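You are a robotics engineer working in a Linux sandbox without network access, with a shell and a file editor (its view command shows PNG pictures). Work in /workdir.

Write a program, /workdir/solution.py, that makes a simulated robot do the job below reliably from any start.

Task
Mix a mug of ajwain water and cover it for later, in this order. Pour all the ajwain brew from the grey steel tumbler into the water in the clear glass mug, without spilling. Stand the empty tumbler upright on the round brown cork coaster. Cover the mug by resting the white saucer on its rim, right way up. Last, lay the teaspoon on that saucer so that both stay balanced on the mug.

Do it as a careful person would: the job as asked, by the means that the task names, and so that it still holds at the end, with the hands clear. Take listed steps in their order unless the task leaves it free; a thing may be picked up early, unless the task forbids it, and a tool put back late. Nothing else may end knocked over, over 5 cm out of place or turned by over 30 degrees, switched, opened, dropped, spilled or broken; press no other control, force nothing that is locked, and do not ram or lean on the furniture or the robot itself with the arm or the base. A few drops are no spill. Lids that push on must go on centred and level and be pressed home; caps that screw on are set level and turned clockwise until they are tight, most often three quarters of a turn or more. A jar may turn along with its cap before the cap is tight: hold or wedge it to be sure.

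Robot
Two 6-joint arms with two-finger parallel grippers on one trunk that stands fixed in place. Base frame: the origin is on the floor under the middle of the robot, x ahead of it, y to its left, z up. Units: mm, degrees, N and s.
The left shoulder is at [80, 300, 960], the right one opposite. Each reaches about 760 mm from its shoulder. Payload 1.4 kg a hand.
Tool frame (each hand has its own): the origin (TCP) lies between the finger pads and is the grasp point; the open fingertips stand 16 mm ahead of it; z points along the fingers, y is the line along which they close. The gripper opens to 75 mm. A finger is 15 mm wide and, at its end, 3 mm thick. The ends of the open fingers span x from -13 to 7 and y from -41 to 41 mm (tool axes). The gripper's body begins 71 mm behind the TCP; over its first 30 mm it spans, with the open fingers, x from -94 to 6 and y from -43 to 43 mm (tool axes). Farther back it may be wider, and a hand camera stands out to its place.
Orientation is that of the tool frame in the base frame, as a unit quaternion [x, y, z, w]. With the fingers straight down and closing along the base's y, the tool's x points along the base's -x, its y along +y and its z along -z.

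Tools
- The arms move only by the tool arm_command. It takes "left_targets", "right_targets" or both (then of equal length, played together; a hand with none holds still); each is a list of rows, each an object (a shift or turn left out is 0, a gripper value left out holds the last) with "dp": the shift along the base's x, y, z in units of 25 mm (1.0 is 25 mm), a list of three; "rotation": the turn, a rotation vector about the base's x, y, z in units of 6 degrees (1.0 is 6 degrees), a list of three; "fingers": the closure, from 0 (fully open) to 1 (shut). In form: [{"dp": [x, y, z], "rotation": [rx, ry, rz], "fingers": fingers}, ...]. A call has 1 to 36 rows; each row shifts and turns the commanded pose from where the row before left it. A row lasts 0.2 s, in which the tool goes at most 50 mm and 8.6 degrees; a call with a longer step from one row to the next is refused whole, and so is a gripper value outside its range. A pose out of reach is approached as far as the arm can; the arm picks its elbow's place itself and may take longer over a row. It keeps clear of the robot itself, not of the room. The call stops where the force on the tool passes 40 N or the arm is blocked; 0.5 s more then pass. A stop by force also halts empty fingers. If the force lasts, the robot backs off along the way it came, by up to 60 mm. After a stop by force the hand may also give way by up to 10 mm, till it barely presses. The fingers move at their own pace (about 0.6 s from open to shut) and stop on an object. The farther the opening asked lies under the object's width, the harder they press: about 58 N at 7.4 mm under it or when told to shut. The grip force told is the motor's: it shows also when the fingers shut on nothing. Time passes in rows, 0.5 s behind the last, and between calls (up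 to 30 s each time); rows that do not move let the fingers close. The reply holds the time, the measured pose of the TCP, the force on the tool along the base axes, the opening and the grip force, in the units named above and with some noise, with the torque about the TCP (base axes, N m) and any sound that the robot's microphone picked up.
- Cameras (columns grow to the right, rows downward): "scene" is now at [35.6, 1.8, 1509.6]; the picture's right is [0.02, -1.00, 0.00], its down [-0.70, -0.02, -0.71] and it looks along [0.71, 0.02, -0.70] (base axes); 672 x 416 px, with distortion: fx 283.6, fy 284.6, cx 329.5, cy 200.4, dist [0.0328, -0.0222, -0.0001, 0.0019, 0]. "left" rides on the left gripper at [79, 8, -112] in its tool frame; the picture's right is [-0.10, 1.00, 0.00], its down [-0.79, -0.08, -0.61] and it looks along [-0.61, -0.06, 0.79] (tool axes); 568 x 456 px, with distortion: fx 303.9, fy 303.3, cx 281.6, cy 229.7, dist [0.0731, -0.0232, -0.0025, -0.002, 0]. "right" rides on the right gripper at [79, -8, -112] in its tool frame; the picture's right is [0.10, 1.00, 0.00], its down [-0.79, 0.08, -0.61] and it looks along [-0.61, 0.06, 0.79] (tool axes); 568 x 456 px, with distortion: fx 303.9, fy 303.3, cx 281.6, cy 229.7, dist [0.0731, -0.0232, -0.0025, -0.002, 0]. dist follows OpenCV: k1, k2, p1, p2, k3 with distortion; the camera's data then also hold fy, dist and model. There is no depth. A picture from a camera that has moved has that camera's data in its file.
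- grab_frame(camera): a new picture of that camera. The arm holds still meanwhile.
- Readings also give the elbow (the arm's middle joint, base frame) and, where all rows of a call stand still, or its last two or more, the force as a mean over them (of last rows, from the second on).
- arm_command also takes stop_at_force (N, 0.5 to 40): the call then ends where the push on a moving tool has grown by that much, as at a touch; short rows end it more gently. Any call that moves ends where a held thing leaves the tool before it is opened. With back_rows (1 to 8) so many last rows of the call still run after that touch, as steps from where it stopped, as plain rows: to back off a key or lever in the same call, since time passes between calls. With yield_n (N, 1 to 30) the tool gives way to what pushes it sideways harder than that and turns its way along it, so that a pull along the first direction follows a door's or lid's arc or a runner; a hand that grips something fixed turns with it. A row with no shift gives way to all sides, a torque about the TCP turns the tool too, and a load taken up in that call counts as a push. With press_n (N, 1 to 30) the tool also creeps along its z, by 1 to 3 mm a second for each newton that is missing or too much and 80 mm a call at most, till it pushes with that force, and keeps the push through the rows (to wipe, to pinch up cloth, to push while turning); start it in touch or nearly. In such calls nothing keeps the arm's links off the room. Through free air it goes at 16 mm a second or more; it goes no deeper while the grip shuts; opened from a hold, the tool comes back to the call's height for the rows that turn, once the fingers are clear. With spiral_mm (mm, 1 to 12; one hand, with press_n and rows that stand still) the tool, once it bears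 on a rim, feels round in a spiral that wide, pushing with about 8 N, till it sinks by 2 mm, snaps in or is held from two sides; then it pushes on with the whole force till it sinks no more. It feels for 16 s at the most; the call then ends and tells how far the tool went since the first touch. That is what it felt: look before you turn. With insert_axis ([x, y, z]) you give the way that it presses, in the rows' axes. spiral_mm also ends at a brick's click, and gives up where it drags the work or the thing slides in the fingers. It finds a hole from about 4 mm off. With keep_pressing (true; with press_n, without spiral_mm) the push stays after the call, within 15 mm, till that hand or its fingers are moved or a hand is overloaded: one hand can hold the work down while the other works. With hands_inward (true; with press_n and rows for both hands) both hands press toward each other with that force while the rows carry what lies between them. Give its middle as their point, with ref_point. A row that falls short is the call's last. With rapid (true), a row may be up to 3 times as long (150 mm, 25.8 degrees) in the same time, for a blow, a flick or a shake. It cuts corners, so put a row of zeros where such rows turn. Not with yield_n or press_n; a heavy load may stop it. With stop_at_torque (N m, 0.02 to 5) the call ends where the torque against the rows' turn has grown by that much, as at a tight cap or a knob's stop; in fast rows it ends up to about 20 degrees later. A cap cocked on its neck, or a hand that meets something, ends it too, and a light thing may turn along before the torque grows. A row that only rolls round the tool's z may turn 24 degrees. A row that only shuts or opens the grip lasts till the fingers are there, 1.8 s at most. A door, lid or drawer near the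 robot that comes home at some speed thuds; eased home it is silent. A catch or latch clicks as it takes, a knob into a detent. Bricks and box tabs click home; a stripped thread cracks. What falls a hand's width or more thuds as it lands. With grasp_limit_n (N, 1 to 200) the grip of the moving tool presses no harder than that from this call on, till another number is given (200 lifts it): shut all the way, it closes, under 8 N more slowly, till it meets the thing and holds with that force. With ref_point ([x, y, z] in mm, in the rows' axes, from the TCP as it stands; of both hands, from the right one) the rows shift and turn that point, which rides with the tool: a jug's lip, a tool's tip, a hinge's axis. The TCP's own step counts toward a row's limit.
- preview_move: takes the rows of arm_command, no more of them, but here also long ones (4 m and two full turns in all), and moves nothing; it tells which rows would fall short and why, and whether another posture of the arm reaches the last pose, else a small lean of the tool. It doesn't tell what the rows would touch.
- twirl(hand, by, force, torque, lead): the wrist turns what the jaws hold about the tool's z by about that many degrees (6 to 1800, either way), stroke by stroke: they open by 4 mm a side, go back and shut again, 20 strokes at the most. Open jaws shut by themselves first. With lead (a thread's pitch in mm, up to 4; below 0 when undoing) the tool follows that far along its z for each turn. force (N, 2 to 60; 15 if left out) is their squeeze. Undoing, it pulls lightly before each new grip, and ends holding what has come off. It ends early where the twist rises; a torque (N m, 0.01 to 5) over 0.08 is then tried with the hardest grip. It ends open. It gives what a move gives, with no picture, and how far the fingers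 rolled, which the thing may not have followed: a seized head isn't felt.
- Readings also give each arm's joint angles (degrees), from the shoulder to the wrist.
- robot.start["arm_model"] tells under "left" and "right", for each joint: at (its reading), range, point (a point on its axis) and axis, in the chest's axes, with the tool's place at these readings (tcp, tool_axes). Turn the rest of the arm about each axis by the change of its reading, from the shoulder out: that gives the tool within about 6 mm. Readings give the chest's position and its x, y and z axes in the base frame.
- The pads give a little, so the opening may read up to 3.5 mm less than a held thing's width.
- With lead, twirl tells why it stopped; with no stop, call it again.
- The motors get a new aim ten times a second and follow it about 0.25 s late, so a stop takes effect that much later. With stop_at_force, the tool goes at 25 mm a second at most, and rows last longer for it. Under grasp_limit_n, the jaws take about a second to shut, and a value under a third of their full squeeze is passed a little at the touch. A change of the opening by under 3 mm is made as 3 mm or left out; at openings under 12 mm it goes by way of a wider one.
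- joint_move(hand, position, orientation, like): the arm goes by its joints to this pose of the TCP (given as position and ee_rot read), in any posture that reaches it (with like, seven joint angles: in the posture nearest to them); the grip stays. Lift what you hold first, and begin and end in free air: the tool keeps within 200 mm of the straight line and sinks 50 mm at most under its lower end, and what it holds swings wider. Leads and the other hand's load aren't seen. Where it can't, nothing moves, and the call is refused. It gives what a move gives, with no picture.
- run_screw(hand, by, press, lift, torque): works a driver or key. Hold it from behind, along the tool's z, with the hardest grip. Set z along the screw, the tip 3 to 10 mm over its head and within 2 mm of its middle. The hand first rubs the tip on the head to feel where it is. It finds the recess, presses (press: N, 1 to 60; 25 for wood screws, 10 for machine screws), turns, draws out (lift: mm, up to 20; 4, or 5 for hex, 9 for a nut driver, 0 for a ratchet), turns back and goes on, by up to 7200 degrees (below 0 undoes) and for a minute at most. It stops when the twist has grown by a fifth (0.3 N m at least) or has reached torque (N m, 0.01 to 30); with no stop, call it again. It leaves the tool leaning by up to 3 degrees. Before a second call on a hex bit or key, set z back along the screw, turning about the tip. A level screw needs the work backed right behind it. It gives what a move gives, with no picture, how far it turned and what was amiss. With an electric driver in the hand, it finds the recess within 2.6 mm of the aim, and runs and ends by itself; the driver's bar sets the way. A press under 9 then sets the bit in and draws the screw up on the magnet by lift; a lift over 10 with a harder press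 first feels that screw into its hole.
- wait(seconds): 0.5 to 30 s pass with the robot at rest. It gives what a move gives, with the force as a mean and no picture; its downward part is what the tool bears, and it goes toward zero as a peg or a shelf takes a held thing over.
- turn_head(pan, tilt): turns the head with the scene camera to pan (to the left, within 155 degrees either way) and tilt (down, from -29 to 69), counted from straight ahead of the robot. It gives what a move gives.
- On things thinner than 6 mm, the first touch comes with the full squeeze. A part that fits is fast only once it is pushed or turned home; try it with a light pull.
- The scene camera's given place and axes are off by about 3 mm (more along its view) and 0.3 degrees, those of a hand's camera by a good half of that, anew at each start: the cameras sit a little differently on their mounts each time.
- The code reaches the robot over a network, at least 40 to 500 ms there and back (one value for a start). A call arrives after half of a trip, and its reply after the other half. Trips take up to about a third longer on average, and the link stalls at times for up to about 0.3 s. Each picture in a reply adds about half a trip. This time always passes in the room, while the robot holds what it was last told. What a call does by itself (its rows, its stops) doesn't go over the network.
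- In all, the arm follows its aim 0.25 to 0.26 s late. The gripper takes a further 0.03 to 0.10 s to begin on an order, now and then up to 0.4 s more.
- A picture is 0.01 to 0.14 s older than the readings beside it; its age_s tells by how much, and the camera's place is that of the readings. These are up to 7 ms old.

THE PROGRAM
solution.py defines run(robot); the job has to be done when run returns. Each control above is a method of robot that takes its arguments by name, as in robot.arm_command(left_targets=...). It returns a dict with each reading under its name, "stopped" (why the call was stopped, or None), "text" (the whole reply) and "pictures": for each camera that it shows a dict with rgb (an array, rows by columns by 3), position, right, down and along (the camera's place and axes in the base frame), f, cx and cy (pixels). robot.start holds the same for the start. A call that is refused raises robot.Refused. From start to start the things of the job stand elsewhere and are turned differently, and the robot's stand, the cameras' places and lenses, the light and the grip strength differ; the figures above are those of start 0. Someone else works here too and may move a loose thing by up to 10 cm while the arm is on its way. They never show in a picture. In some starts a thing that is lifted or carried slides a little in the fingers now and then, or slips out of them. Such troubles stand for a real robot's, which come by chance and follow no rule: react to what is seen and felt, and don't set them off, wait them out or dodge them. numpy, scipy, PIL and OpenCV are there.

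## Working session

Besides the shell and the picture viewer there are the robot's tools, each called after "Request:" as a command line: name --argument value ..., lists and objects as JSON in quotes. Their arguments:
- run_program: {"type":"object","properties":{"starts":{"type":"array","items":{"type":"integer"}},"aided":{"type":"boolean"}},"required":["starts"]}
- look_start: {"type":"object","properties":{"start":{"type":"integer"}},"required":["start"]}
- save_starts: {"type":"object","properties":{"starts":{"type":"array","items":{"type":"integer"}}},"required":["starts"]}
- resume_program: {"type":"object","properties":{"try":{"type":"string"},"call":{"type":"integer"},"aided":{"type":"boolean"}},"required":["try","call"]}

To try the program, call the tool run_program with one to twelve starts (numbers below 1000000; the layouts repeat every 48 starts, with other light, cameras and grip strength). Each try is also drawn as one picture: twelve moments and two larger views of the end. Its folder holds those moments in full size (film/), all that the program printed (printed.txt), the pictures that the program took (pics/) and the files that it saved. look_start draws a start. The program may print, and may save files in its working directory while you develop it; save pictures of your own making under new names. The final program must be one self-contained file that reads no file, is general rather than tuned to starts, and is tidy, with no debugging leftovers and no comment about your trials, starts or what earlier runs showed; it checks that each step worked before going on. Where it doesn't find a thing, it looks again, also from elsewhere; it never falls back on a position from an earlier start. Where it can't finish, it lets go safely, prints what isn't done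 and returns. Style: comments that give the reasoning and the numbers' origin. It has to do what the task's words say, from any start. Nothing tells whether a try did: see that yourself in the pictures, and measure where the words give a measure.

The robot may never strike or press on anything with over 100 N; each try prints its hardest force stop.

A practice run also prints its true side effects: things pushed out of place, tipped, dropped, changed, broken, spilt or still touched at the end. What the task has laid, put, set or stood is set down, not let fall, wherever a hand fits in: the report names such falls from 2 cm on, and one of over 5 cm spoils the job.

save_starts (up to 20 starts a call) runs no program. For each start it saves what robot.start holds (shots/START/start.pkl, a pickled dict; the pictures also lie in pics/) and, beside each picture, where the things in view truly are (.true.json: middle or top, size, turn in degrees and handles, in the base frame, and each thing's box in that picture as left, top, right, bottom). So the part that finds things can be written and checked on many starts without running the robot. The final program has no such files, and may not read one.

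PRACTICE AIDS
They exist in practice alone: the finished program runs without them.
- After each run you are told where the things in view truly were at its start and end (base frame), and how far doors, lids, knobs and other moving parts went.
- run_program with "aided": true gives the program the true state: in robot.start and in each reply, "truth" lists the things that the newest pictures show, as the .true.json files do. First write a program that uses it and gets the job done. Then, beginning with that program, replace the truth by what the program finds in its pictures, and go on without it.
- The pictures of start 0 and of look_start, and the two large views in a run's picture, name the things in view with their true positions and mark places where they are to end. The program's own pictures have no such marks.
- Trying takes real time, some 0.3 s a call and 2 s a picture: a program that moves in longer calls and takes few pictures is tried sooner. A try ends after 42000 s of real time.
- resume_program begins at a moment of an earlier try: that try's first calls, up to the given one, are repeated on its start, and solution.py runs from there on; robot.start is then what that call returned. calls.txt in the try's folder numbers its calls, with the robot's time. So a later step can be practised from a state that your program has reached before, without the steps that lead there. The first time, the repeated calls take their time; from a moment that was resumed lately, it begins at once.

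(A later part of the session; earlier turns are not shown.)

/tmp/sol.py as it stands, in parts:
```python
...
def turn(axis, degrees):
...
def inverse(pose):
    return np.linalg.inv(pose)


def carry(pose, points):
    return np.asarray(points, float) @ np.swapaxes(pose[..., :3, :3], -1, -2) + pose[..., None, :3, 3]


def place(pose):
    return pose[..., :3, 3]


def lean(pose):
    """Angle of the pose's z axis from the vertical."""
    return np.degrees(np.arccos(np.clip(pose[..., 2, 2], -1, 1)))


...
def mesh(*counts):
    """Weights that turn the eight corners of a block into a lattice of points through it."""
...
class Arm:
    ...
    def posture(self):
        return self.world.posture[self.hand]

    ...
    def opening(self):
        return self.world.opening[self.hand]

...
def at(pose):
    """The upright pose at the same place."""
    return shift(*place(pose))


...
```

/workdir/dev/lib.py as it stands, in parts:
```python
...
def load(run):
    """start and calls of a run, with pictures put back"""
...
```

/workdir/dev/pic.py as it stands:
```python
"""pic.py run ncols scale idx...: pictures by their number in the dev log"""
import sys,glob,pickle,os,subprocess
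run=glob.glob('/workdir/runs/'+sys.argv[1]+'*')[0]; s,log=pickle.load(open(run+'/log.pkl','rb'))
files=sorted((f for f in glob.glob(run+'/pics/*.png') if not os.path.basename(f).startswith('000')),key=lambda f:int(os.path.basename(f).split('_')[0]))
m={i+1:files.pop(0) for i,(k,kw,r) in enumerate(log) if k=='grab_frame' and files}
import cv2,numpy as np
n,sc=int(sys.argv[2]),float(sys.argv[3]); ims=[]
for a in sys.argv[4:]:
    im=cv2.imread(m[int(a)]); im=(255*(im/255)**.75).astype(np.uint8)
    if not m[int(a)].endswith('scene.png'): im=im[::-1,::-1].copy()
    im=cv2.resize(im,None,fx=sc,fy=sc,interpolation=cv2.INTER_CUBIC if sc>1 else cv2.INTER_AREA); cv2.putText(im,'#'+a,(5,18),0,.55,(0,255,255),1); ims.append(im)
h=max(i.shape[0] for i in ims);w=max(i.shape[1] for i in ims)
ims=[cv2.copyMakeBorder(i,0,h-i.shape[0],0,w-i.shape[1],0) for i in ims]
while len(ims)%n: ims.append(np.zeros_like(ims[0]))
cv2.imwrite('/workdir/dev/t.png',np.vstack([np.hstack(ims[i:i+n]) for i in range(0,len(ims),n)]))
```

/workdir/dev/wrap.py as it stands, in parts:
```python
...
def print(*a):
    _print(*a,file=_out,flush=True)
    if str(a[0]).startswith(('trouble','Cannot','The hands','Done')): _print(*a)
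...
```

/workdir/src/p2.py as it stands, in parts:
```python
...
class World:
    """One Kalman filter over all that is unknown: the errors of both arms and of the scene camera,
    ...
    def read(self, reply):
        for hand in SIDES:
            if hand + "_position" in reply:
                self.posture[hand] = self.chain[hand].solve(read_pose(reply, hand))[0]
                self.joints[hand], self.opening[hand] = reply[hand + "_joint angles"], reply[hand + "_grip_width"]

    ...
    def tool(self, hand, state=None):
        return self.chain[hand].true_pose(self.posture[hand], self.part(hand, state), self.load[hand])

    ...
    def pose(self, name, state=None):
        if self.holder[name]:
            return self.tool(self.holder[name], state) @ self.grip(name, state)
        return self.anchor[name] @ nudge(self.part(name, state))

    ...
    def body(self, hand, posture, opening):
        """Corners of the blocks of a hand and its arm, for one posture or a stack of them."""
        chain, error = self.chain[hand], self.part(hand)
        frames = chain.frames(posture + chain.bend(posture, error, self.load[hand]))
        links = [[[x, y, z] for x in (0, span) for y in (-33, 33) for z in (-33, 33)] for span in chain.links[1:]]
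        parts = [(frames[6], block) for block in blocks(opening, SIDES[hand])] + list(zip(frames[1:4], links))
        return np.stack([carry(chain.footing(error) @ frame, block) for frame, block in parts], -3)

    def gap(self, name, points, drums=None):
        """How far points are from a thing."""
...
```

Request:
run_program --starts '[22,24,25,30,34,40]' --aided true

```text
start 22: the program ran to its end; ended at 411 s after 208 calls; force stops 0; side effects: none; picture: runs/020_start22/film.png
truly, at the start (base frame, mm): steel tumbler middle [471.0, 80.0, 957.0], turned -144.0 degrees; glass mug middle [758.0, -50.0, 955.0], turned 50.0 degrees; coaster middle [609.0, 133.0, 913.0], turned -137.0 degrees; saucer middle [690.0, -306.0, 920.0], turned -82.0 degrees; rim of the glass mug top [748.0, -61.0, 1000.0], turned -142.0 degrees; teaspoon middle [555.0, -112.0, 918.0], turned -82.0 degrees; kitchen scale tare button middle [678.0, 409.0, 929.0], slid to -0.0 (shut 0.0, open 2.0); right counter cupboard door middle [424.0, -309.0, 511.0], turned to 0.0 degrees (shut 0.0, open 108.0); top drawer middle [622.0, 590.0, 779.0], slid to 0.0 (shut 0.0, open 475.0); left counter cupboard door middle [424.0, 89.0, 511.0], turned to 0.0 degrees (shut 0.0, open 108.0)
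truly, at the end (base frame, mm): steel tumbler middle [610.0, 135.0, 963.0], turned -154.0 degrees; glass mug middle [758.0, -50.0, 955.0], turned 50.0 degrees; coaster middle [609.0, 133.0, 913.0], turned -138.0 degrees; saucer middle [750.0, -59.0, 1008.0], turned -60.0 degrees; rim of the glass mug top [748.0, -61.0, 1000.0], turned -142.0 degrees; teaspoon middle [720.0, -74.0, 1017.0], turned 19.0 degrees
truly, parts that move: kitchen scale tare button slides from 0 (shut) to 2 (open) mm: -0 at the start, -0 to -0 on the way, -0 at the end; right counter cupboard door turns from 0 (shut) to 108 (open) degrees: 0 at the start, 0 to 0 on the way, 0 at the end; top drawer slides from 0 (shut) to 475 (open) mm: 0 at the start, 0 to 0 on the way, 0 at the end; left counter cupboard door turns from 0 (shut) to 108 (open) degrees: 0 at the start, 0 to 0 on the way, 0 at the end; grinder dial turns from 0 (shut) to 144 (open) degrees: 0 at the start, 0 to 0 on the way, 0 at the end; kettle switch turns from 0 (shut) to 14 (open) degrees: 0 at the start, 0 to 0 on the way, 0 at the end; kettle lid turns from 0 (shut) to 82 (open) degrees: -0 at the start, -0 to -0 on the way, -0 at the end; narrow unit drawer slides from 0 (shut) to 475 (open) mm: 0 at the start, 0 to 0 on the way, 0 at the end
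Done.

start 24: the program ran to its end; ended at 513 s after 255 calls; force stops 0; side effects: none; picture: runs/020_start24/film.png
truly, at the start (base frame, mm): steel tumbler middle [642.0, 321.0, 957.0], turned 57.0 degrees; glass mug middle [743.0, -9.0, 955.0], turned 9.0 degrees; coaster middle [816.0, 230.0, 913.0], turned 78.0 degrees; saucer middle [641.0, -170.0, 920.0], turned -76.0 degrees; rim of the glass mug top [728.0, -11.0, 1000.0], turned 177.0 degrees; teaspoon middle [545.0, 53.0, 918.0], turned 76.0 degrees; left counter cupboard door middle [524.0, 239.0, 511.0], turned to 0.0 degrees (shut 0.0, open 108.0); right counter cupboard door middle [524.0, -159.0, 511.0], turned to 0.0 degrees (shut 0.0, open 108.0); narrow unit drawer middle [724.0, -560.0, 781.0], slid to 0.0 (shut 0.0, open 475.0)
truly, at the end (base frame, mm): steel tumbler middle [801.0, 231.0, 963.0], turned 54.0 degrees; glass mug middle [743.0, -9.0, 955.0], turned 9.0 degrees; coaster middle [817.0, 230.0, 913.0], turned 78.0 degrees; saucer middle [728.0, -11.0, 1008.0], turned -66.0 degrees; rim of the glass mug top [728.0, -11.0, 1000.0], turned 177.0 degrees; teaspoon middle [717.0, -28.0, 1021.0], turned 17.0 degrees
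truly, parts that move: left counter cupboard door turns from 0 (shut) to 108 (open) degrees: 0 at the start, 0 to 0 on the way, 0 at the end; right counter cupboard door turns from 0 (shut) to 108 (open) degrees: 0 at the start, 0 to 0 on the way, 0 at the end; narrow unit drawer slides from 0 (shut) to 475 (open) mm: 0 at the start, 0 to 0 on the way, 0 at the end; grinder dial turns from 0 (shut) to 144 (open) degrees: 0 at the start, 0 to 0 on the way, 0 at the end; kettle switch turns from 0 (shut) to 14 (open) degrees: 0 at the start, 0 to 0 on the way, 0 at the end; kitchen scale tare button slides from 0 (shut) to 2 (open) mm: -0 at the start, -0 to -0 on the way, -0 at the end; kettle lid turns from 0 (shut) to 82 (open) degrees: -0 at the start, -0 to -0 on the way, -0 at the end; top drawer slides from 0 (shut) to 475 (open) mm: 0 at the start, 0 to 0 on the way, 0 at the end
Done.

start 25: the program ran to its end; ended at 493 s after 235 calls; force stops 0; side effects: none; picture: runs/020_start25/film.png
truly, at the start (base frame, mm): steel tumbler middle [463.0, -36.0, 957.0], turned -70.0 degrees; glass mug middle [544.0, -175.0, 955.0], turned -77.0 degrees; coaster middle [812.0, -112.0, 913.0], turned 7.0 degrees; saucer middle [719.0, -361.0, 920.0], turned 50.0 degrees; rim of the glass mug top [541.0, -160.0, 1000.0], turned 91.0 degrees; teaspoon middle [419.0, -203.0, 918.0], turned 92.0 degrees; top drawer middle [622.0, 440.0, 779.0], slid to 0.0 (shut 0.0, open 475.0); right counter cupboard door middle [424.0, -459.0, 511.0], turned to 0.0 degrees (shut 0.0, open 108.0); second drawer middle [622.0, 440.0, 635.0], slid to 0.0 (shut 0.0, open 475.0)
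truly, at the end (base frame, mm): steel tumbler middle [802.0, -113.0, 963.0], turned -84.0 degrees; glass mug middle [545.0, -174.0, 955.0], turned -77.0 degrees; coaster middle [812.0, -112.0, 913.0], turned 6.0 degrees; saucer middle [542.0, -160.0, 1008.0], turned 62.0 degrees; rim of the glass mug top [541.0, -160.0, 1000.0], turned 91.0 degrees; teaspoon middle [538.0, -161.0, 1022.0], turned 36.0 degrees
truly, parts that move: top drawer slides from 0 (shut) to 475 (open) mm: 0 at the start, 0 to 0 on the way, 0 at the end; right counter cupboard door turns from 0 (shut) to 108 (open) degrees: 0 at the start, 0 to 0 on the way, 0 at the end; second drawer slides from 0 (shut) to 475 (open) mm: 0 at the start, 0 to 0 on the way, 0 at the end; grinder dial turns from 0 (shut) to 144 (open) degrees: 0 at the start, 0 to 0 on the way, 0 at the end; kettle switch turns from 0 (shut) to 14 (open) degrees: 0 at the start, 0 to 0 on the way, 0 at the end; kettle lid turns from 0 (shut) to 82 (open) degrees: -0 at the start, -0 to -0 on the way, -0 at the end; kitchen scale tare button slides from 0 (shut) to 2 (open) mm: -0 at the start, -0 to -0 on the way, -0 at the end; left counter cupboard door turns from 0 (shut) to 108 (open) degrees: 0 at the start, 0 to 0 on the way, 0 at the end
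Done.

start 30: the program ran to its end; ended at 453 s after 194 calls; force stops 0; side effects: glass mug was pushed out of place; picture: runs/020_start30/film.png
truly, at the start (base frame, mm): steel tumbler middle [463.0, 68.0, 957.0], turned -178.0 degrees; glass mug middle [632.0, 90.0, 955.0], turned 54.0 degrees; coaster middle [761.0, 57.0, 913.0], turned -86.0 degrees; saucer middle [650.0, -198.0, 920.0], turned 116.0 degrees; rim of the glass mug top [623.0, 78.0, 1000.0], turned -138.0 degrees; teaspoon middle [438.0, -63.0, 918.0], turned -125.0 degrees; kitchen scale tare button middle [628.0, 459.0, 929.0], slid to -0.0 (shut 0.0, open 2.0)
truly, at the end (base frame, mm): steel tumbler middle [760.0, 61.0, 963.0], turned 157.0 degrees; glass mug middle [581.0, 121.0, 955.0], turned 64.0 degrees; coaster middle [761.0, 57.0, 913.0], turned -87.0 degrees; saucer middle [578.0, 111.0, 1008.0], turned 145.0 degrees; rim of the glass mug top [575.0, 108.0, 1000.0], turned -128.0 degrees; teaspoon middle [578.0, 111.0, 1023.0], turned -142.0 degrees; kitchen scale tare button middle [628.0, 459.0, 929.0], slid to -0.0 (shut 0.0, open 2.0)
truly, parts that move: kitchen scale tare button slides from 0 (shut) to 2 (open) mm: -0 at the start, -0 to -0 on the way, -0 at the end; grinder dial turns from 0 (shut) to 144 (open) degrees: 0 at the start, 0 to 0 on the way, 0 at the end; kettle switch turns from 0 (shut) to 14 (open) degrees: 0 at the start, 0 to 0 on the way, 0 at the end; kettle lid turns from 0 (shut) to 82 (open) degrees: -0 at the start, -0 to -0 on the way, -0 at the end; narrow unit drawer slides from 0 (shut) to 475 (open) mm: 0 at the start, 0 to 0 on the way, 0 at the end; top drawer slides from 0 (shut) to 475 (open) mm: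 0 at the start, 0 to 0 on the way, 0 at the end
Done.

start 34: the program ran to its end; ended at 545 s after 247 calls; force stops 0; side effects: none; picture: runs/020_start34/film.png
truly, at the start (base frame, mm): steel tumbler middle [532.0, 161.0, 957.0], turned -94.0 degrees; glass mug middle [569.0, 43.0, 955.0], turned 114.0 degrees; coaster middle [788.0, 44.0, 913.0], turned 61.0 degrees; saucer middle [642.0, -187.0, 920.0], turned -113.0 degrees; rim of the glass mug top [575.0, 29.0, 1000.0], turned -78.0 degrees; teaspoon middle [426.0, -178.0, 918.0], turned 107.0 degrees; right counter cupboard door middle [424.0, -259.0, 511.0], turned to 0.0 degrees (shut 0.0, open 108.0); kitchen scale tare button middle [678.0, 459.0, 929.0], slid to -0.0 (shut 0.0, open 2.0); left counter cupboard door middle [424.0, 139.0, 511.0], turned to 0.0 degrees (shut 0.0, open 108.0)
truly, at the end (base frame, mm): steel tumbler middle [775.0, 46.0, 963.0], turned -68.0 degrees; glass mug middle [555.0, 45.0, 955.0], turned 124.0 degrees; coaster middle [788.0, 44.0, 913.0], turned 61.0 degrees; saucer middle [564.0, 34.0, 1008.0], turned -134.0 degrees; rim of the glass mug top [563.0, 33.0, 1000.0], turned -68.0 degrees; teaspoon middle [543.0, 28.0, 1019.0], turned 12.0 degrees
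truly, parts that move: right counter cupboard door turns from 0 (shut) to 108 (open) degrees: 0 at the start, 0 to 0 on the way, 0 at the end; kitchen scale tare button slides from 0 (shut) to 2 (open) mm: -0 at the start, -0 to -0 on the way, -0 at the end; left counter cupboard door turns from 0 (shut) to 108 (open) degrees: 0 at the start, 0 to 0 on the way, 0 at the end; grinder dial turns from 0 (shut) to 144 (open) degrees: 0 at the start, 0 to 0 on the way, 0 at the end; kettle switch turns from 0 (shut) to 14 (open) degrees: 0 at the start, 0 to 0 on the way, 0 at the end; kettle lid turns from 0 (shut) to 82 (open) degrees: -0 at the start, -0 to -0 on the way, -0 at the end; narrow unit drawer slides from 0 (shut) to 475 (open) mm: 0 at the start, 0 to 0 on the way, 0 at the end; top drawer slides from 0 (shut) to 475 (open) mm: 0 at the start, 0 to 0 on the way, 0 at the end
trouble: the tumbler does not come down
trouble: the saucer slipped out of the fingers
Done.

start 40: the program ran to its end; ended at 463 s after 187 calls; force stops 0; side effects: none; picture: runs/020_start40/film.png
truly, at the start (base frame, mm): steel tumbler middle [460.0, 161.0, 957.0], turned 8.0 degrees; glass mug middle [592.0, 30.0, 955.0], turned 84.0 degrees; coaster middle [765.0, 27.0, 913.0], turned -138.0 degrees; saucer middle [644.0, -145.0, 920.0], turned -9.0 degrees; rim of the glass mug top [591.0, 15.0, 1000.0], turned -108.0 degrees; teaspoon middle [513.0, -48.0, 918.0], turned -95.0 degrees; right counter cupboard door middle [424.0, -259.0, 511.0], turned to 0.0 degrees (shut 0.0, open 108.0); kitchen scale tare button middle [678.0, 459.0, 929.0], slid to -0.0 (shut 0.0, open 2.0); left counter cupboard door middle [424.0, 139.0, 511.0], turned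 to 0.0 degrees (shut 0.0, open 108.0)
truly, at the end (base frame, mm): steel tumbler middle [757.0, 27.0, 963.0], turned -37.0 degrees; glass mug middle [566.0, 39.0, 955.0], turned 110.0 degrees; coaster middle [765.0, 27.0, 913.0], turned -138.0 degrees; saucer middle [571.0, 23.0, 1008.0], turned 8.0 degrees; rim of the glass mug top [571.0, 25.0, 1000.0], turned -82.0 degrees; teaspoon middle [569.0, 26.0, 1022.0], turned -148.0 degrees
truly, parts that move: right counter cupboard door turns from 0 (shut) to 108 (open) degrees: 0 at the start, 0 to 0 on the way, 0 at the end; kitchen scale tare button slides from 0 (shut) to 2 (open) mm: -0 at the start, -0 to -0 on the way, -0 at the end; left counter cupboard door turns from 0 (shut) to 108 (open) degrees: 0 at the start, 0 to 0 on the way, 0 at the end; grinder dial turns from 0 (shut) to 144 (open) degrees: 0 at the start, 0 to 0 on the way, 0 at the end; kettle switch turns from 0 (shut) to 14 (open) degrees: 0 at the start, 0 to 0 on the way, 0 at the end; kettle lid turns from 0 (shut) to 82 (open) degrees: -0 at the start, -0 to -0 on the way, -0 at the end; top drawer slides from 0 (shut) to 475 (open) mm: 0 at the start, 0 to 0 on the way, 0 at the end
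trouble: the saucer slipped out of the fingers
Done.
```

```bash
cd /workdir; for s in 40 34; do grep -n "PICK tumbler" runs/020_start$s/dev.txt | tail -1 | cut -d: -f1 | { read n; sed -n "$((n+6)),$((n+52))p" runs/020_start$s/dev.txt | cut -c1-170 | grep -v "^fetch"; }; echo; done
```

```text
 264 #92 settle  l err [-0.3 -1.  -0.2 -0.1  0.  -0.2] w 74.9 | est [500.6 153.5 956.8] 0 | true [510 152 957] tilt 0 yaw -24.0
 266 #94 jaws0   l  w 65.9 | est [500.6 153.5 956.8] 0 | true [512 153 958] tilt 3 yaw -30.0
 269 #96 line    l err [-0.3 -0.6  1.7  0.1 -0.2  0.1] w 65.9 | est [500.6 151.8 987.7] 0 | true [512 152 989] tilt 3 yaw -30.0
     #97 grip  tum w65.9 [-2.  1.  0. -1.  2.  1.] d4 h51 p20 lean 2
     #99 grip  tum w65.9 [-1. -1.  0.  0.  0.  0.] d3 h49 p20 lean 6
     #100 scene sau+ mug+ tea+  find-coa?
     #101 left  coa+ tum+ d[-3.8  0.6  1.1 -0.7  2.   1.2]
SET tumbler [751.3  29.7 930.6] lean 6 pitch 14
 311 #103 line    l err [-0.7 -1.4 -0.  -0.1 -0.4  0.2] w 65.9 | est [746.3  30.4 984.9] 6 | true [754  30 984] tilt 5 yaw -37.0
 311 #104 settle  l err [-0.7 -1.4 -0.  -0.1 -0.4  0.2] w 65.9 | est [746.3  30.4 984.9] 6 | true [754  30 984] tilt 5 yaw -37.0
 314 #106 line    l err [-0.2 -0.6 -2.2 -0.   0.2  0.1] w 65.9 | est [746.7  31.3 972.6] 6 | true [754  30 972] tilt 5 yaw -37.0
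 317 #109 jaws75  l  w 74.9 | est [751.   29.2 962.4] 0 | true [757  27 963] tilt 0 yaw -37.0
 320 #111 line    l err [ 3.8  7.3 -1.3  0.  -0.4  1.2] w 74.9 | est [751.   29.2 962.4] 0 | true [757  27 963] tilt 0 yaw -37.0
     #114 scene sau+ coa+ tum+ mug- find-mug=[-19.5  10.1] tea+ MOVED mug [-22.  10.   0.]
     #115 scene sau+ coa+ tum+ mug+ tea+
PICK saucer right 0
     #118 scene sau+ coa+ tum+ mug+ tea+
     #119 right sau+ coa+ tum+ mug+ tea+
     #122 scene sau+ coa+ tum+ mug+ tea+
     #123 right sau+
 355 #125 line    r err [ 0.2  0.8  2.   0.2 -0.4  0.3] w 22.0 | est [ 637.7 -144.3  920.2] 0 | true [ 644 -145  920] tilt 0 yaw -9.0
 357 #127 settle  r err [ 0.2 -0.2 -0.1  0.2 -0.1 -0.2] w 22.0 | est [ 637.7 -144.3  920.2] 0 | true [ 644 -145  920] tilt 0 yaw -9.0
 358 #129 jaws0   r  w 1.4 | est [ 637.7 -144.3  920.2] 0 | true [ 646 -145  922] tilt 3 yaw -10.0
 361 #131 line    r err [-2.7  0.2 -6.3 -0.   1.4  0. ] w 1.4 | est [ 637.3 -144.3  946.4] 1 | true [ 642 -145  939] tilt 8 yaw -10.0
     #132 grip  sau w1.4 [ 1.  1. -3.  7.  3.  1.]  lean 8
trouble: the saucer slipped out of the fingers
 369 #135 jaws30  r  w 30.2 | est [ 552.7   18.6 1009.1] 0 | true [ 571   23 1012] tilt 7 yaw 6.0
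 373 #137 line    r err [-2.2 -1.5 -5.3 -0.3  0.9 -0.1] w 30.2 | est [ 552.7   18.6 1009.1] 0 | true [ 569   23 1008] tilt 2 yaw 6.0
     #139 scene sau+ tum+ mug+ tea+ MOVED saucer [-75. 168.  88.]
     #140 scene sau+ tum+ mug+ tea+
dark 0.000
     #142 scene sau+ tum+ mug+ tea+
PICK teaspoon right 21
     #145 scene sau+ tum+ mug+ tea+
     #146 right sau+ coa+ mug+ tea+
     #148 scene sau+ tum+ mug+  find-tea?
     #149 right tum- mug+ tea+
 419 #153 line    r err [-2.2 -0.7  1.8 -0.2 -0.1  0.2] w 30.2 | est [505.3 -52.1 917. ] 0 yaw -95 | true [513 -48 918] tilt 0 yaw -95.0
 421 #156 settle  r err [-0.8 -0.4  1.2 -0.1  0.4 -0.2] w 30.2 | est [505.3 -52.1 917. ] 0 yaw -95 | true [513 -48 918] tilt 0 yaw -95.0
 423 #158 line    r err [ 0.2  0.6  3.1  0.6 -0.1  0.3] w 30.2 | est [505.3 -52.1 917. ] 0 yaw -95 | true [513 -48 918] tilt 0 yaw -95.0
 425 #160 jaws0   r  w 4.3 | est [505.3 -52.1 917. ] 0 yaw -95 | true [516 -49 918] tilt 2 yaw -105.0
 428 #162 line    r err [-2.5 -3.3 -3.3 -1.1  1.3 -0.4] w 4.3 | est [504.6 -53.3 943.9] 1 yaw -104 | true [512 -53 942] tilt 4 yaw -105.0

 228 #88 line    l err [ 1.8 -0.3  0.1 -0.1 -0.4 -0.1] w 74.9 | est [504.6 180.1 956.5] 0 | true [514 178 957] tilt 0 yaw -62.0
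 228 #89 settle  l err [ 1.8 -0.3  0.1 -0.1 -0.4 -0.1] w 74.9 | est [504.6 180.1 956.5] 0 | true [514 178 957] tilt 0 yaw -62.0
 230 #91 jaws0   l  w 65.0 | est [504.6 180.1 956.5] 0 | true [517 177 959] tilt 4 yaw -55.0
 233 #93 line    l err [ 1.5  0.2  1.5 -0.1 -0.1 -0.1] w 65.0 | est [509.5 179.7 989.2] 1 | true [517 176 990] tilt 4 yaw -55.0
     #94 grip  tum w65.0 [-1. -1. -2.  1.  3. -0.] d8 h41 p22 lean 3
     #96 grip  tum w62.9 [-3.  2.  1. -1.  4.  1.] d7 h40 p17 lean 3
     #97 scene sau+ coa+ mug+ tea+
     #98 left  coa+ tum+ d[-4.2  0.7 -1.2 -0.3  7.5  0.4]
SET tumbler [753.5  53.7 930.3] lean 6 pitch 12
 255 #100 line    l err [ 0.9  0.4  6.3 -0.  -0.5  0.2] w 62.9 | est [750.1  56.3 991. ] 6 | true [760  56 991] tilt 8 yaw -64.0
 264 #106 settle  l err [ 1.4 -0.   6.  -0.2 -0.6  0.1] w 62.9 | est [750.6  55.9 990.7] 7 | true [761  55 992] tilt 8 yaw -64.0
 267 #108 line    l err [ 0.2  0.3 17.9 -0.5 -1.8  0.1] w 62.9 | est [749.4  56.2 992.8] 8 | true [759  56 995] tilt 9 yaw -64.0
 270 #110 line    l err [ 1.1 -0.1 16.6 -0.5 -1.3  0.1] w 62.9 | est [750.3  55.8 991.4] 7 | true [760  56 994] tilt 9 yaw -64.0
 273 #112 line    l err [ 1.4 -0.8 16.  -0.5 -1.3 -0.2] w 62.9 | est [750.6  55.1 990.8] 7 | true [760  55 994] tilt 9 yaw -64.0
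 275 #114 line    l err [  2.6  -0.9 -12.7  -0.    0.1  -0.2] w 62.9 | est [751.8  55.  988.9] 6 | true [762  54 991] tilt 7 yaw -64.0
trouble: the tumbler does not come down
     #116 grip  tum w62.9 [-2. -0. -1.  0. -1.  0.] d7 h38 p18 lean 3
     #117 scene sau+ mug+ tea+  find-coa?
     #118 left  coa+ tum+ d[-5.9  0.4 -2.2 -0.3  7.   0.5]
SET tumbler [742.1  57.7 928.5] lean 2 pitch 20
 297 #120 line    l err [-3.5  0.  -2.6 -0.1  0.3  0.1] w 62.9 | est [740.2  57.2 980.3] 2 | true [750  56 979] tilt 2 yaw -56.0
 297 #121 settle  l err [-3.5  0.  -2.6 -0.1  0.3  0.1] w 62.9 | est [740.2  57.2 980.3] 2 | true [750  56 979] tilt 2 yaw -56.0
 300 #123 line    l err [ 2.1 -0.9 -3.2 -0.2 -0.1  0.2] w 62.9 | est [745.8  56.3 969.8] 2 | true [755  54 968] tilt 1 yaw -56.0
 305 #126 jaws75  l  w 74.9 | est [744.3  56.7 962.1] 0 | true [752  57 963] tilt 0 yaw -56.0
 309 #128 line    l err [-0.9  0.5 -9.5  0.3  0.5  0. ] w 74.6 | est [744.3  56.7 962.1] 0 | true [752  57 963] tilt 0 yaw -56.0
     #131 scene sau+ coa+ tum+ mug- find-mug=[-10.3   4.8] tea+ MOVED mug [-12.   4.   0.]
 340 #136 settle  l err [ 0.2 -0.3 -0.7 -0.1 -0.4 -0.1] w 29.6 | est [739.7  57.5 962.1] 0 | true [752  57 963] tilt 0 yaw -56.0
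 345 #138 line    l err [-0.1 -0.  -0.  -0.1  0.  -0.2] w 29.6 | est [739.7  57.5 962.1] 0 | true [775  46 963] tilt 0 yaw -67.0
 349 #140 line    l err [-0.7  0.8 -6.4  0.3  0.6  0.4] w 29.6 | est [739.7  57.5 962.1] 0 | true [775  46 963] tilt 0 yaw -68.0
     #143 scene sau+ coa+ tum+ mug+ tea+ MOVED tumbler [ 23. -11.   0.]
     #144 scene sau+ coa+ tum+ mug+ tea+
PICK saucer right 0
     #147 scene coa+ tum+ mug+ tea+  find-sau?
     #148 right sau+ coa+ tum+0.73 mug+0.65
     #150 scene sau+ coa+ tum+ mug+
     #151 right sau+
 382 #153 line    r err [ 0.7 -0.1 -0.2  0.1 -0.1  0.2] w 22.1 | est [ 633.3 -186.   920. ] 0 | true [ 642 -187  920] tilt 0 yaw -113.0
 382 #154 settle  r err [ 0.7 -0.1 -0.2  0.1 -0.1  0.2] w 22.1 | est [ 633.3 -186.   920. ] 0 | true [ 642 -187  920] tilt 0 yaw -113.0
 385 #156 jaws0   r  w 1.0 | est [ 633.3 -186.   920. ] 0 | true [ 644 -186  922] tilt 3 yaw -113.0
 388 #158 line    r err [-0.9 -0.2 -3.2 -0.2  0.7 -0.4] w 1.0 | est [ 636.2 -185.9  950.7] 1 | true [ 642 -188  943] tilt 6 yaw -114.0
     #159 grip  sau w1.0 [ 1.  1. -1.  7.  2.  1.]  lean 6
```

```bash
cd /workdir/dev; cat > c27.py <<'EOF'
from lib import *
import copy
run=glob.glob('/workdir/runs/'+sys.argv[1]+'*')[0]; h=sys.argv[2]; ns=eval(sys.argv[3])
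sn=pickle.load(open(run+'/snap.pkl','rb')); s,log=pickle.load(open(run+'/log.pkl','rb')); w=World(s)
m=[t for t in s['truth'] if t['name']=='glass mug'][0]
for n in ns:
    w.__dict__.update(copy.deepcopy(sn[max(k for k in sn if k<=n)][1])); w.read(log[n-1][2])
    M=at(w.pose('mug')); H=carry(M@turn('z',m['yaw']),[[r,0,z] for r,z in ((45,75),(55,75),(62,68),(64,58),(64,48),(62,38),(55,30),(45,26))])
    c=w.body(h,w.posture[h],w.opening[h]); P=mesh(8,8,8)@c; T=w.tool(h)
    print(n,'tcp',(place(T)-[0,0,910]).round(),'pitch %.0f'%(lean(T)-90),'handle in tool',carry(inverse(T),H[[1,3,6]]).round().tolist(),'mug top in tool',carry(inverse(T),[place(M)+[0,0,90]]).round()[0])
    print('    ring',[int(w.gap('mug',p,[(0,70,0,78)]).min()) for p in P],'mug',[int(w.gap('mug',p).min()) for p in P])
EOF
python c27.py 020_start40 left "[101,103,106,111]"; python c27.py 020_start34 left "[108,123,128]"; grep -n "SET tumbler" ../runs/020_start30/dev.txt | tail -1 | cut -d: -f1 | { read n; sed -n "$((n-4)),$((n+8))p" ../runs/020_start30/dev.txt | cut -c1-170; }
```

```text
101 tcp [680.  59.  92.] pitch 14 handle in tool [[37.0, -31.0, -79.0], [54.0, -23.0, -78.0], [81.0, -31.0, -69.0]] mug top in tool [ 19. -83. -64.]
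    ring [23, 46, 20, 50, 50, 10, 18, 335, 123, 71] mug [11, 38, 49, 78, 77, 6, 7, 358, 142, 81]
103 tcp [680.  59.  92.] pitch 14 handle in tool [[37.0, -31.0, -79.0], [54.0, -23.0, -78.0], [81.0, -31.0, -69.0]] mug top in tool [ 19. -83. -64.]
    ring [23, 46, 20, 50, 50, 10, 18, 335, 123, 71] mug [11, 38, 49, 78, 77, 6, 7, 358, 142, 81]
106 tcp [680.  59.  92.] pitch 14 handle in tool [[37.0, -31.0, -79.0], [54.0, -23.0, -78.0], [81.0, -31.0, -69.0]] mug top in tool [ 19. -83. -64.]
    ring [23, 46, 20, 50, 50, 10, 18, 335, 123, 71] mug [11, 38, 49, 78, 77, 6, 7, 358, 142, 81]
111 tcp [680.  59.  92.] pitch 14 handle in tool [[37.0, -31.0, -79.0], [54.0, -23.0, -78.0], [81.0, -31.0, -69.0]] mug top in tool [ 19. -83. -64.]
    ring [23, 46, 20, 50, 50, 10, 18, 335, 123, 71] mug [11, 38, 49, 78, 77, 6, 7, 358, 142, 81]
108 tcp [691.  88.  84.] pitch 15 handle in tool [[41.0, -74.0, -122.0], [59.0, -68.0, -125.0], [84.0, -74.0, -111.0]] mug top in tool [  15. -108.  -85.]
    ring [15, 39, 36, 75, 72, 10, 10, 309, 109, 65] mug [20, 42, 66, 105, 101, 29, 15, 332, 126, 75]
123 tcp [675.  80.  72.] pitch 22 handle in tool [[43.0, -44.0, -117.0], [62.0, -37.0, -117.0], [85.0, -44.0, -101.0]] mug top in tool [ 16. -84. -87.]
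    ring [11, 38, 12, 52, 48, -1, 5, 312, 111, 66] mug [2, 28, 42, 82, 77, 12, 0, 335, 124, 68]
128 tcp [675.  80.  72.] pitch 22 handle in tool [[43.0, -44.0, -117.0], [62.0, -37.0, -117.0], [85.0, -44.0, -101.0]] mug top in tool [ 16. -84. -87.]
    ring [11, 38, 12, 52, 48, -1, 5, 312, 111, 66] mug [2, 28, 42, 82, 77, 12, 0, 335, 124, 68]
fetch tumbler 272.239488005595 654.1244530360747 False
     #103 grip  tum w63.3 [-1.  0.  0. -0. -0.  0.] d-6 h61 p15 lean 3
     #104 scene sau+ coa+ tum+ mug+ tea+
     #105 left  tum+  find-coa? d[-9.   0.5  7.2 -1.1  8.7  2.2]
SET tumbler [760.5  59.9 928.4] lean 2 pitch 13
 320 #107 line    l err [-0.2 -0.2 -0.1  0.2 -0.1 -0.1] w 63.3 | est [759.   60.8 982.7] 2 | true [759  61 982] tilt 1 yaw 158.0
 320 #108 settle  l err [-0.2 -0.2 -0.1  0.2 -0.1 -0.1] w 63.3 | est [759.   60.8 982.7] 2 | true [759  61 982] tilt 1 yaw 158.0
 322 #110 line    l err [-0.1 -0.  -3.   0.3  0.6 -0. ] w 63.3 | est [758.9  61.  969.6] 1 | true [759  61 968] tilt 1 yaw 159.0
 325 #113 jaws75  l  w 75.0 | est [759.7  60.2 962. ] 0 | true [760  61 963] tilt 0 yaw 157.0
 329 #115 line    l err [ 3.8  4.5 -1.6  0.2 -0.7  1.1] w 74.9 | est [759.7  60.2 962. ] 0 | true [760  61 963] tilt 0 yaw 157.0
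     #118 scene sau+ coa+ tum+ mug- find-mug=[-47.   30.2] tea+ MOVED mug [-48.  30.   0.]
     #119 scene sau+ coa+ tum+ mug+ tea+
fetch saucer 2.0466763519879323 0.6994460260561752 False
```

```bash
cd /workdir/dev; sed -i "s/w.read(log\[n-1\]\[2\])/w.read([r for k,_,r in log[:n] if k=='arm_command'][-1])/" c27.py; python c27.py 020_start40 left "[101,103,106,111]"; python c27.py 020_start34 left "[108,123,128]";  python c27.py 020_start30 left "[105,110,115]"; python - <<'EOF'
from lib import *
s,log=load('020_start40')
for n in (110,111):
    print(log[n-1][0], log[n-1][2].get('left_wrist_force'), log[n-1][2].get('left_ft_torque'))
EOF
```

```text
101 tcp [680.  59.  92.] pitch 14 handle in tool [[37.0, -31.0, -79.0], [54.0, -23.0, -78.0], [81.0, -31.0, -69.0]] mug top in tool [ 19. -83. -64.]
    ring [23, 46, 20, 50, 50, 10, 18, 335, 123, 71] mug [11, 38, 49, 78, 77, 6, 7, 358, 142, 81]
103 tcp [734.  36.  82.] pitch 14 handle in tool [[41.0, -32.0, -140.0], [59.0, -23.0, -139.0], [85.0, -31.0, -129.0]] mug top in tool [  24.  -84. -125.]
    ring [14, 35, 7, 71, 61, 17, 12, 266, 76, 53] mug [11, 30, 38, 102, 91, 46, 24, 294, 85, 46]
106 tcp [734.  36.  69.] pitch 14 handle in tool [[31.0, -33.0, -142.0], [48.0, -24.0, -141.0], [75.0, -32.0, -131.0]] mug top in tool [  13.  -85. -128.]
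    ring [3, 24, 8, 71, 61, 15, 1, 265, 67, 42] mug [6, 21, 39, 102, 92, 46, 24, 293, 79, 37]
111 tcp [682.  71.  76.] pitch 13 handle in tool [[22.0, -40.0, -81.0], [39.0, -31.0, -80.0], [66.0, -39.0, -71.0]] mug top in tool [  5. -93. -67.]
    ring [7, 30, 27, 61, 60, -2, 3, 333, 119, 61] mug [3, 31, 57, 92, 91, 1, -4, 357, 141, 77]
108 tcp [742.  59.  80.] pitch 10 handle in tool [[35.0, -73.0, -183.0], [53.0, -67.0, -187.0], [80.0, -73.0, -175.0]] mug top in tool [  13. -107. -143.]
    ring [12, 29, 32, 97, 86, 40, 19, 252, 60, 40] mug [32, 38, 63, 128, 117, 71, 49, 279, 74, 45]
123 tcp [738.  58.  56.] pitch 20 handle in tool [[47.0, -44.0, -187.0], [65.0, -37.0, -187.0], [90.0, -44.0, -171.0]] mug top in tool [  21.  -84. -156.]
    ring [4, 21, 8, 86, 73, 41, 19, 233, 67, 44] mug [27, 26, 39, 117, 104, 72, 50, 262, 65, 34]
128 tcp [679.  80.  61.] pitch 20 handle in tool [[31.0, -45.0, -125.0], [49.0, -38.0, -125.0], [73.0, -44.0, -110.0]] mug top in tool [  4. -85. -95.]
    ring [-1, 25, 11, 59, 54, -9, -7, 309, 100, 51] mug [-3, 16, 41, 90, 85, 12, -7, 332, 116, 56]
105 tcp [695. 114. 102.] pitch 13 handle in tool [[35.0, -16.0, -32.0], [52.0, -6.0, -29.0], [79.0, -14.0, -22.0]] mug top in tool [ 22. -71. -32.]
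    ring [32, 55, 32, 39, 43, 14, 28, 331, 131, 84] mug [21, 53, 60, 64, 66, 8, 16, 355, 149, 96]
110 tcp [741.  74.  78.] pitch 14 handle in tool [[27.0, -16.0, -96.0], [44.0, -6.0, -93.0], [71.0, -13.0, -85.0]] mug top in tool [ 15. -71. -96.]
    ring [9, 32, -3, 43, 37, 2, 5, 264, 75, 50] mug [0, 21, 27, 74, 67, 13, -1, 292, 84, 44]
115 tcp [698. 118.  79.] pitch 13 handle in tool [[13.0, -21.0, -37.0], [29.0, -12.0, -34.0], [57.0, -20.0, -27.0]] mug top in tool [  0. -77. -39.]
    ring [9, 32, 30, 43, 44, -7, 6, 326, 119, 67] mug [-1, 38, 59, 74, 75, -9, -5, 350, 140, 84]
arm_command [7.3, -2.6, 1.3] [0.0, 0.15, 0.05]
grab_frame None None
```

```bash
cd /workdir/dev; cat > c28.py <<'EOF'
from lib import *
# widths while the saucer / spoon is held, and empty closed readings
for run in sorted(glob.glob('/workdir/runs/01[5-9]*')+glob.glob('/workdir/runs/02*')):
    if not os.path.exists(run+'/log.pkl') or '018' in run: continue
    s,log=pickle.load(open(run+'/log.pkl','rb')); o=''; shut={}
    for n,(k,kw,r) in enumerate(log,1):
        if k!='arm_command' or not isinstance(r,dict): continue
        h='left' if 'left_targets' in kw else 'right'; f=kw[h+'_targets'][-1].get('fingers')
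        if f is not None:
            shut[h]=f==1
            if f==1 and r[h+'_grip_width']<20: o+=' || #%d'%n
        if shut.get(h) and r[h+'_grip_width']<20: o+=' %.1f'%r[h+'_grip_width']+('!' if r['stopped'] else '')
    print(os.path.basename(run)[:3]+'_'+run.split('start')[-1],o[:200])
EOF
python c28.py; grep -A12 "^ *388 #158" ../runs/020_start34/dev.txt | cut -c1-170
```

```text
015_22  || #107 1.8 1.8 1.3 1.3 1.3 1.3 || #146 7.3 7.3 1.6 1.6 1.6 1.6
015_24 
015_25  || #107 1.5 1.5 1.5 1.5 1.5 1.5 || #149 6.7 6.3 6.3 6.3 6.3 6.3 5.9 5.9
015_30 
015_34  || #95 1.0 1.0 1.0 1.0 1.0 1.0 1.0 || #136 4.9 4.9 4.7 4.7 4.7 4.7 4.7 4.7 4.7
015_40 
016_22  || #106 1.8 1.6 1.3 1.3 1.3 1.3 1.3 || #144 1.6 1.3 1.3 1.3 1.3 1.3 1.3 || #187 6.5 6.2 6.5 6.5 6.2 6.5 || #219 7.3 7.3 7.3 7.3 7.3 7.3
016_24 
016_25  || #139 1.5 1.5 1.5 1.5 1.5 1.5 || #175 1.5 1.5 1.5 1.5 1.5 1.5 || #212 6.3 5.9 5.9 5.9 5.9 5.9 6.3
016_30  || #131 1.7 1.6 1.6 1.6 1.6 1.7 || #165 1.2 1.0 1.0 1.0 1.0 1.0 || #200 4.5 4.5 4.5 4.5 4.5 4.5 4.5 4.5 4.5 4.5
016_34  || #138 0.8 0.8 0.5! || #160 1.6 1.3 1.6 1.6 1.6 1.3 || #199 1.0 1.0 1.0 1.0 1.0 1.0 1.0 || #243 0.0 || #264 0.0 || #284 0.0 || #316 5.2 5.2 5.2 5.2 5.2 5.2 5.2 5.2
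016_40  || #179 1.4 1.4 1.4 1.4 1.4 1.4 || #214 1.4 0.7 0.7 0.7 0.7 0.7 0.7 || #252 4.3 4.3 4.3 4.3 4.3 4.3 4.3
017_19  || #139 1.6 1.6 1.6 1.6 1.6 1.6 1.6 || #179 6.2 6.2 6.2 6.2 6.0 6.0 6.2 6.2 6.2 6.0 6.2
017_24 
017_25  || #131 1.9 1.9 1.9 1.9 1.9 1.9 1.9 || #171 6.7 6.3 6.3 6.3 6.3 6.3 6.3
017_30 
017_34  || #133 1.3 1.0 1.0 1.0 1.0 1.0 || #201 0.0 || #248 4.9 4.9 4.9 4.7 4.7 4.9 4.9
017_40  || #185 1.4 1.4 1.4 1.4 1.4 1.4 1.4 || #229 4.3 4.3 4.3 4.3 4.3 4.3 4.3
019_19  || #109 1.6 1.6 1.6 1.6 1.6 1.6 || #148 6.0 6.0 6.0 6.0 6.0 6.0 6.0 6.0 6.0 6.0 || #188 1.8 1.8 1.6 1.6 1.6 1.6 1.6
019_22  || #143 2.1 2.1 2.1 2.1 2.1 2.1 || #184 6.2 6.2 6.0 6.0 6.0 1.8 1.8 || #230 7.3 7.3 7.3 7.3 7.3 7.3
019_24 
019_30  || #183 1.8 1.7 1.0 1.0 1.0 1.0 1.0 || #225 4.5 4.5 4.5 4.5 4.5 4.5
019_40  || #133 1.4 1.4 1.1 1.1 1.1 0.7 || #172 4.3 4.3 4.3 4.3 4.3 4.3 4.3
019_46  || #96 1.4 1.3 1.3 1.3 1.3 1.3 1.3 || #135 5.0 4.6 4.6 4.6 4.6 4.6
020_22  || #109 1.8 1.8 1.3 1.6 1.3 1.3 || #149 6.5 6.2 6.2 6.2 6.0 6.0 || #182 7.0 7.0 7.0 7.0 7.0 7.0
020_24  || #190 1.3 1.2 1.2 1.2 1.2 1.2 1.2 || #229 7.5 7.5 1.4 1.4 1.4 1.4
020_25  || #159 1.5 1.5 1.5 1.5 1.5 1.5 1.5 || #196 6.3 6.3 6.3 6.3 6.3 6.3 6.3
020_30  || #132 1.6 1.6 1.6 1.0 1.0 1.0 || #167 5.2 5.1 5.2 5.1 5.1 5.2 5.1
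020_34  || #155 1.0 1.0 0.5 || #185 5.2 4.9 4.9 4.9 4.9 4.9 4.9 || #222 1.3 1.3 0.8 0.8 0.8 0.8 0.8 0.8
020_40  || #128 1.4 1.4 0.4 || #159 4.3 4.3 4.3 4.3 4.3 4.3 4.3 4.3
 388 #158 line    r err [-0.9 -0.2 -3.2 -0.2  0.7 -0.4] w 1.0 | est [ 636.2 -185.9  950.7] 1 | true [ 642 -188  943] tilt 6 yaw -114.0
     #159 grip  sau w1.0 [ 1.  1. -1.  7.  2.  1.]  lean 6
fetch saucer 1.02117270589017 0 False
trouble: the saucer slipped out of the fingers
 397 #162 jaws30  r  w 29.6 | est [ 544.6   30.1 1009.2] 0 | true [ 557   30 1010] tilt 8 yaw -112.0
 401 #164 line    r err [-2.2 -1.  -6.2 -0.5  1.3 -0.1] w 29.6 | est [ 544.6   30.1 1009.2] 0 | true [ 557   30 1009] tilt 5 yaw -112.0
     #166 scene sau+ coa+ tum+ mug+ tea+ MOVED saucer [-85. 217.  89.]
     #167 scene sau+ coa+ tum+ mug+ tea+
fetch teaspoon 17.40507804326583 8.591054980938889 False
PICK teaspoon right 12
     #170 scene sau+ coa+ tum+ mug+  find-tea=[-1.8 -0.2]
     #171 right sau+ mug+ tea+
     #173 scene sau+ coa+ tum+ mug+  find-tea?
```

```bash
cd /workdir; grep -B4 -A6 "stopped=" runs/016_start34/dev.txt | cut -c1-200 | head -30; grep -h "stopped=" runs/01[3-9]*/dev.txt runs/020*/dev.txt | grep -v "stopped=None" | cut -c1-160 | sed 's/^ *\[[0-9]*\]//' | sort | uniq -c | sort -rn | head; cd dev; python pic.py 020_start40 3 1 123 132 139 
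```

```text
 323 #139 jaws0   r  w 0.8 | est [ 632.4 -186.   920.2] 0 | true [ 644 -186  922] tilt 3 yaw -113.0
 326 #141 line    r err [ 0.4  0.4 -4.1 -0.2  0.6 -0.3] w 0.8 | est [ 636.5 -185.8  950.1] 0 | true [ 643 -186  943] tilt 6 yaw -114.0
     #142 right sau+ d[ 1.3  0.6 -0.7  6.2  2.7  0.6]
fetch saucer 1.0250601754091264 0.6282781494699805 False
   [143] arm_command stopped=stopped in row 15 (right hand): the held thing left the tool; the commanded pose is now the measured one 
trouble: the saucer slipped out of the fingers
 337 #146 line    r err [-1.9 -0.5 -5.3 -0.3  1.  -0.1] w 29.6 | est [596.8 -67.5 920. ] 0 | true [ 602 -121  920] tilt 0 yaw -127.0
     #148 scene sau-0.07/0 find-sau=[ -4.3 -53. ] coa+ tum+ mug+ tea+
fetch saucer 7.046291737968331 0.6296245466891662 False
PICK saucer right 0
     #151 scene sau+ coa+ tum+ mug+ tea+
      2  arm_command stopped=stopped in row 7 (right hand): the held thing left the tool; the commanded pose is now the measured one 
      1  arm_command stopped=stopped in row 9 (left hand): the held thing left the tool; the commanded pose is now the measured one 
      1  arm_command stopped=stopped in row 6 (left hand): the force on the tool passed its limit at 40 N (the readings are from after the stop); the commanded p
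      1  arm_command stopped=stopped in row 5 (left hand): the force on the tool passed its limit at 43 N (the readings are from after the stop); the commanded p
      1  arm_command stopped=stopped in row 16 (left hand): the held thing left the tool; the commanded pose is now the measured one 
      1  arm_command stopped=stopped in row 15 (right hand): the held thing left the tool; the commanded pose is now the measured one 
      1  arm_command stopped=stopped in row 14 (left hand): the held thing left the tool; the commanded pose is now the measured one 
      1  arm_command stopped=stopped in row 12 (right hand): the held thing left the tool; the commanded pose is now the measured one 
      1  arm_command stopped=stopped in row 10 (left hand): the force on the tool passed its limit at 42 N (the readings are from after the stop); the commanded
```

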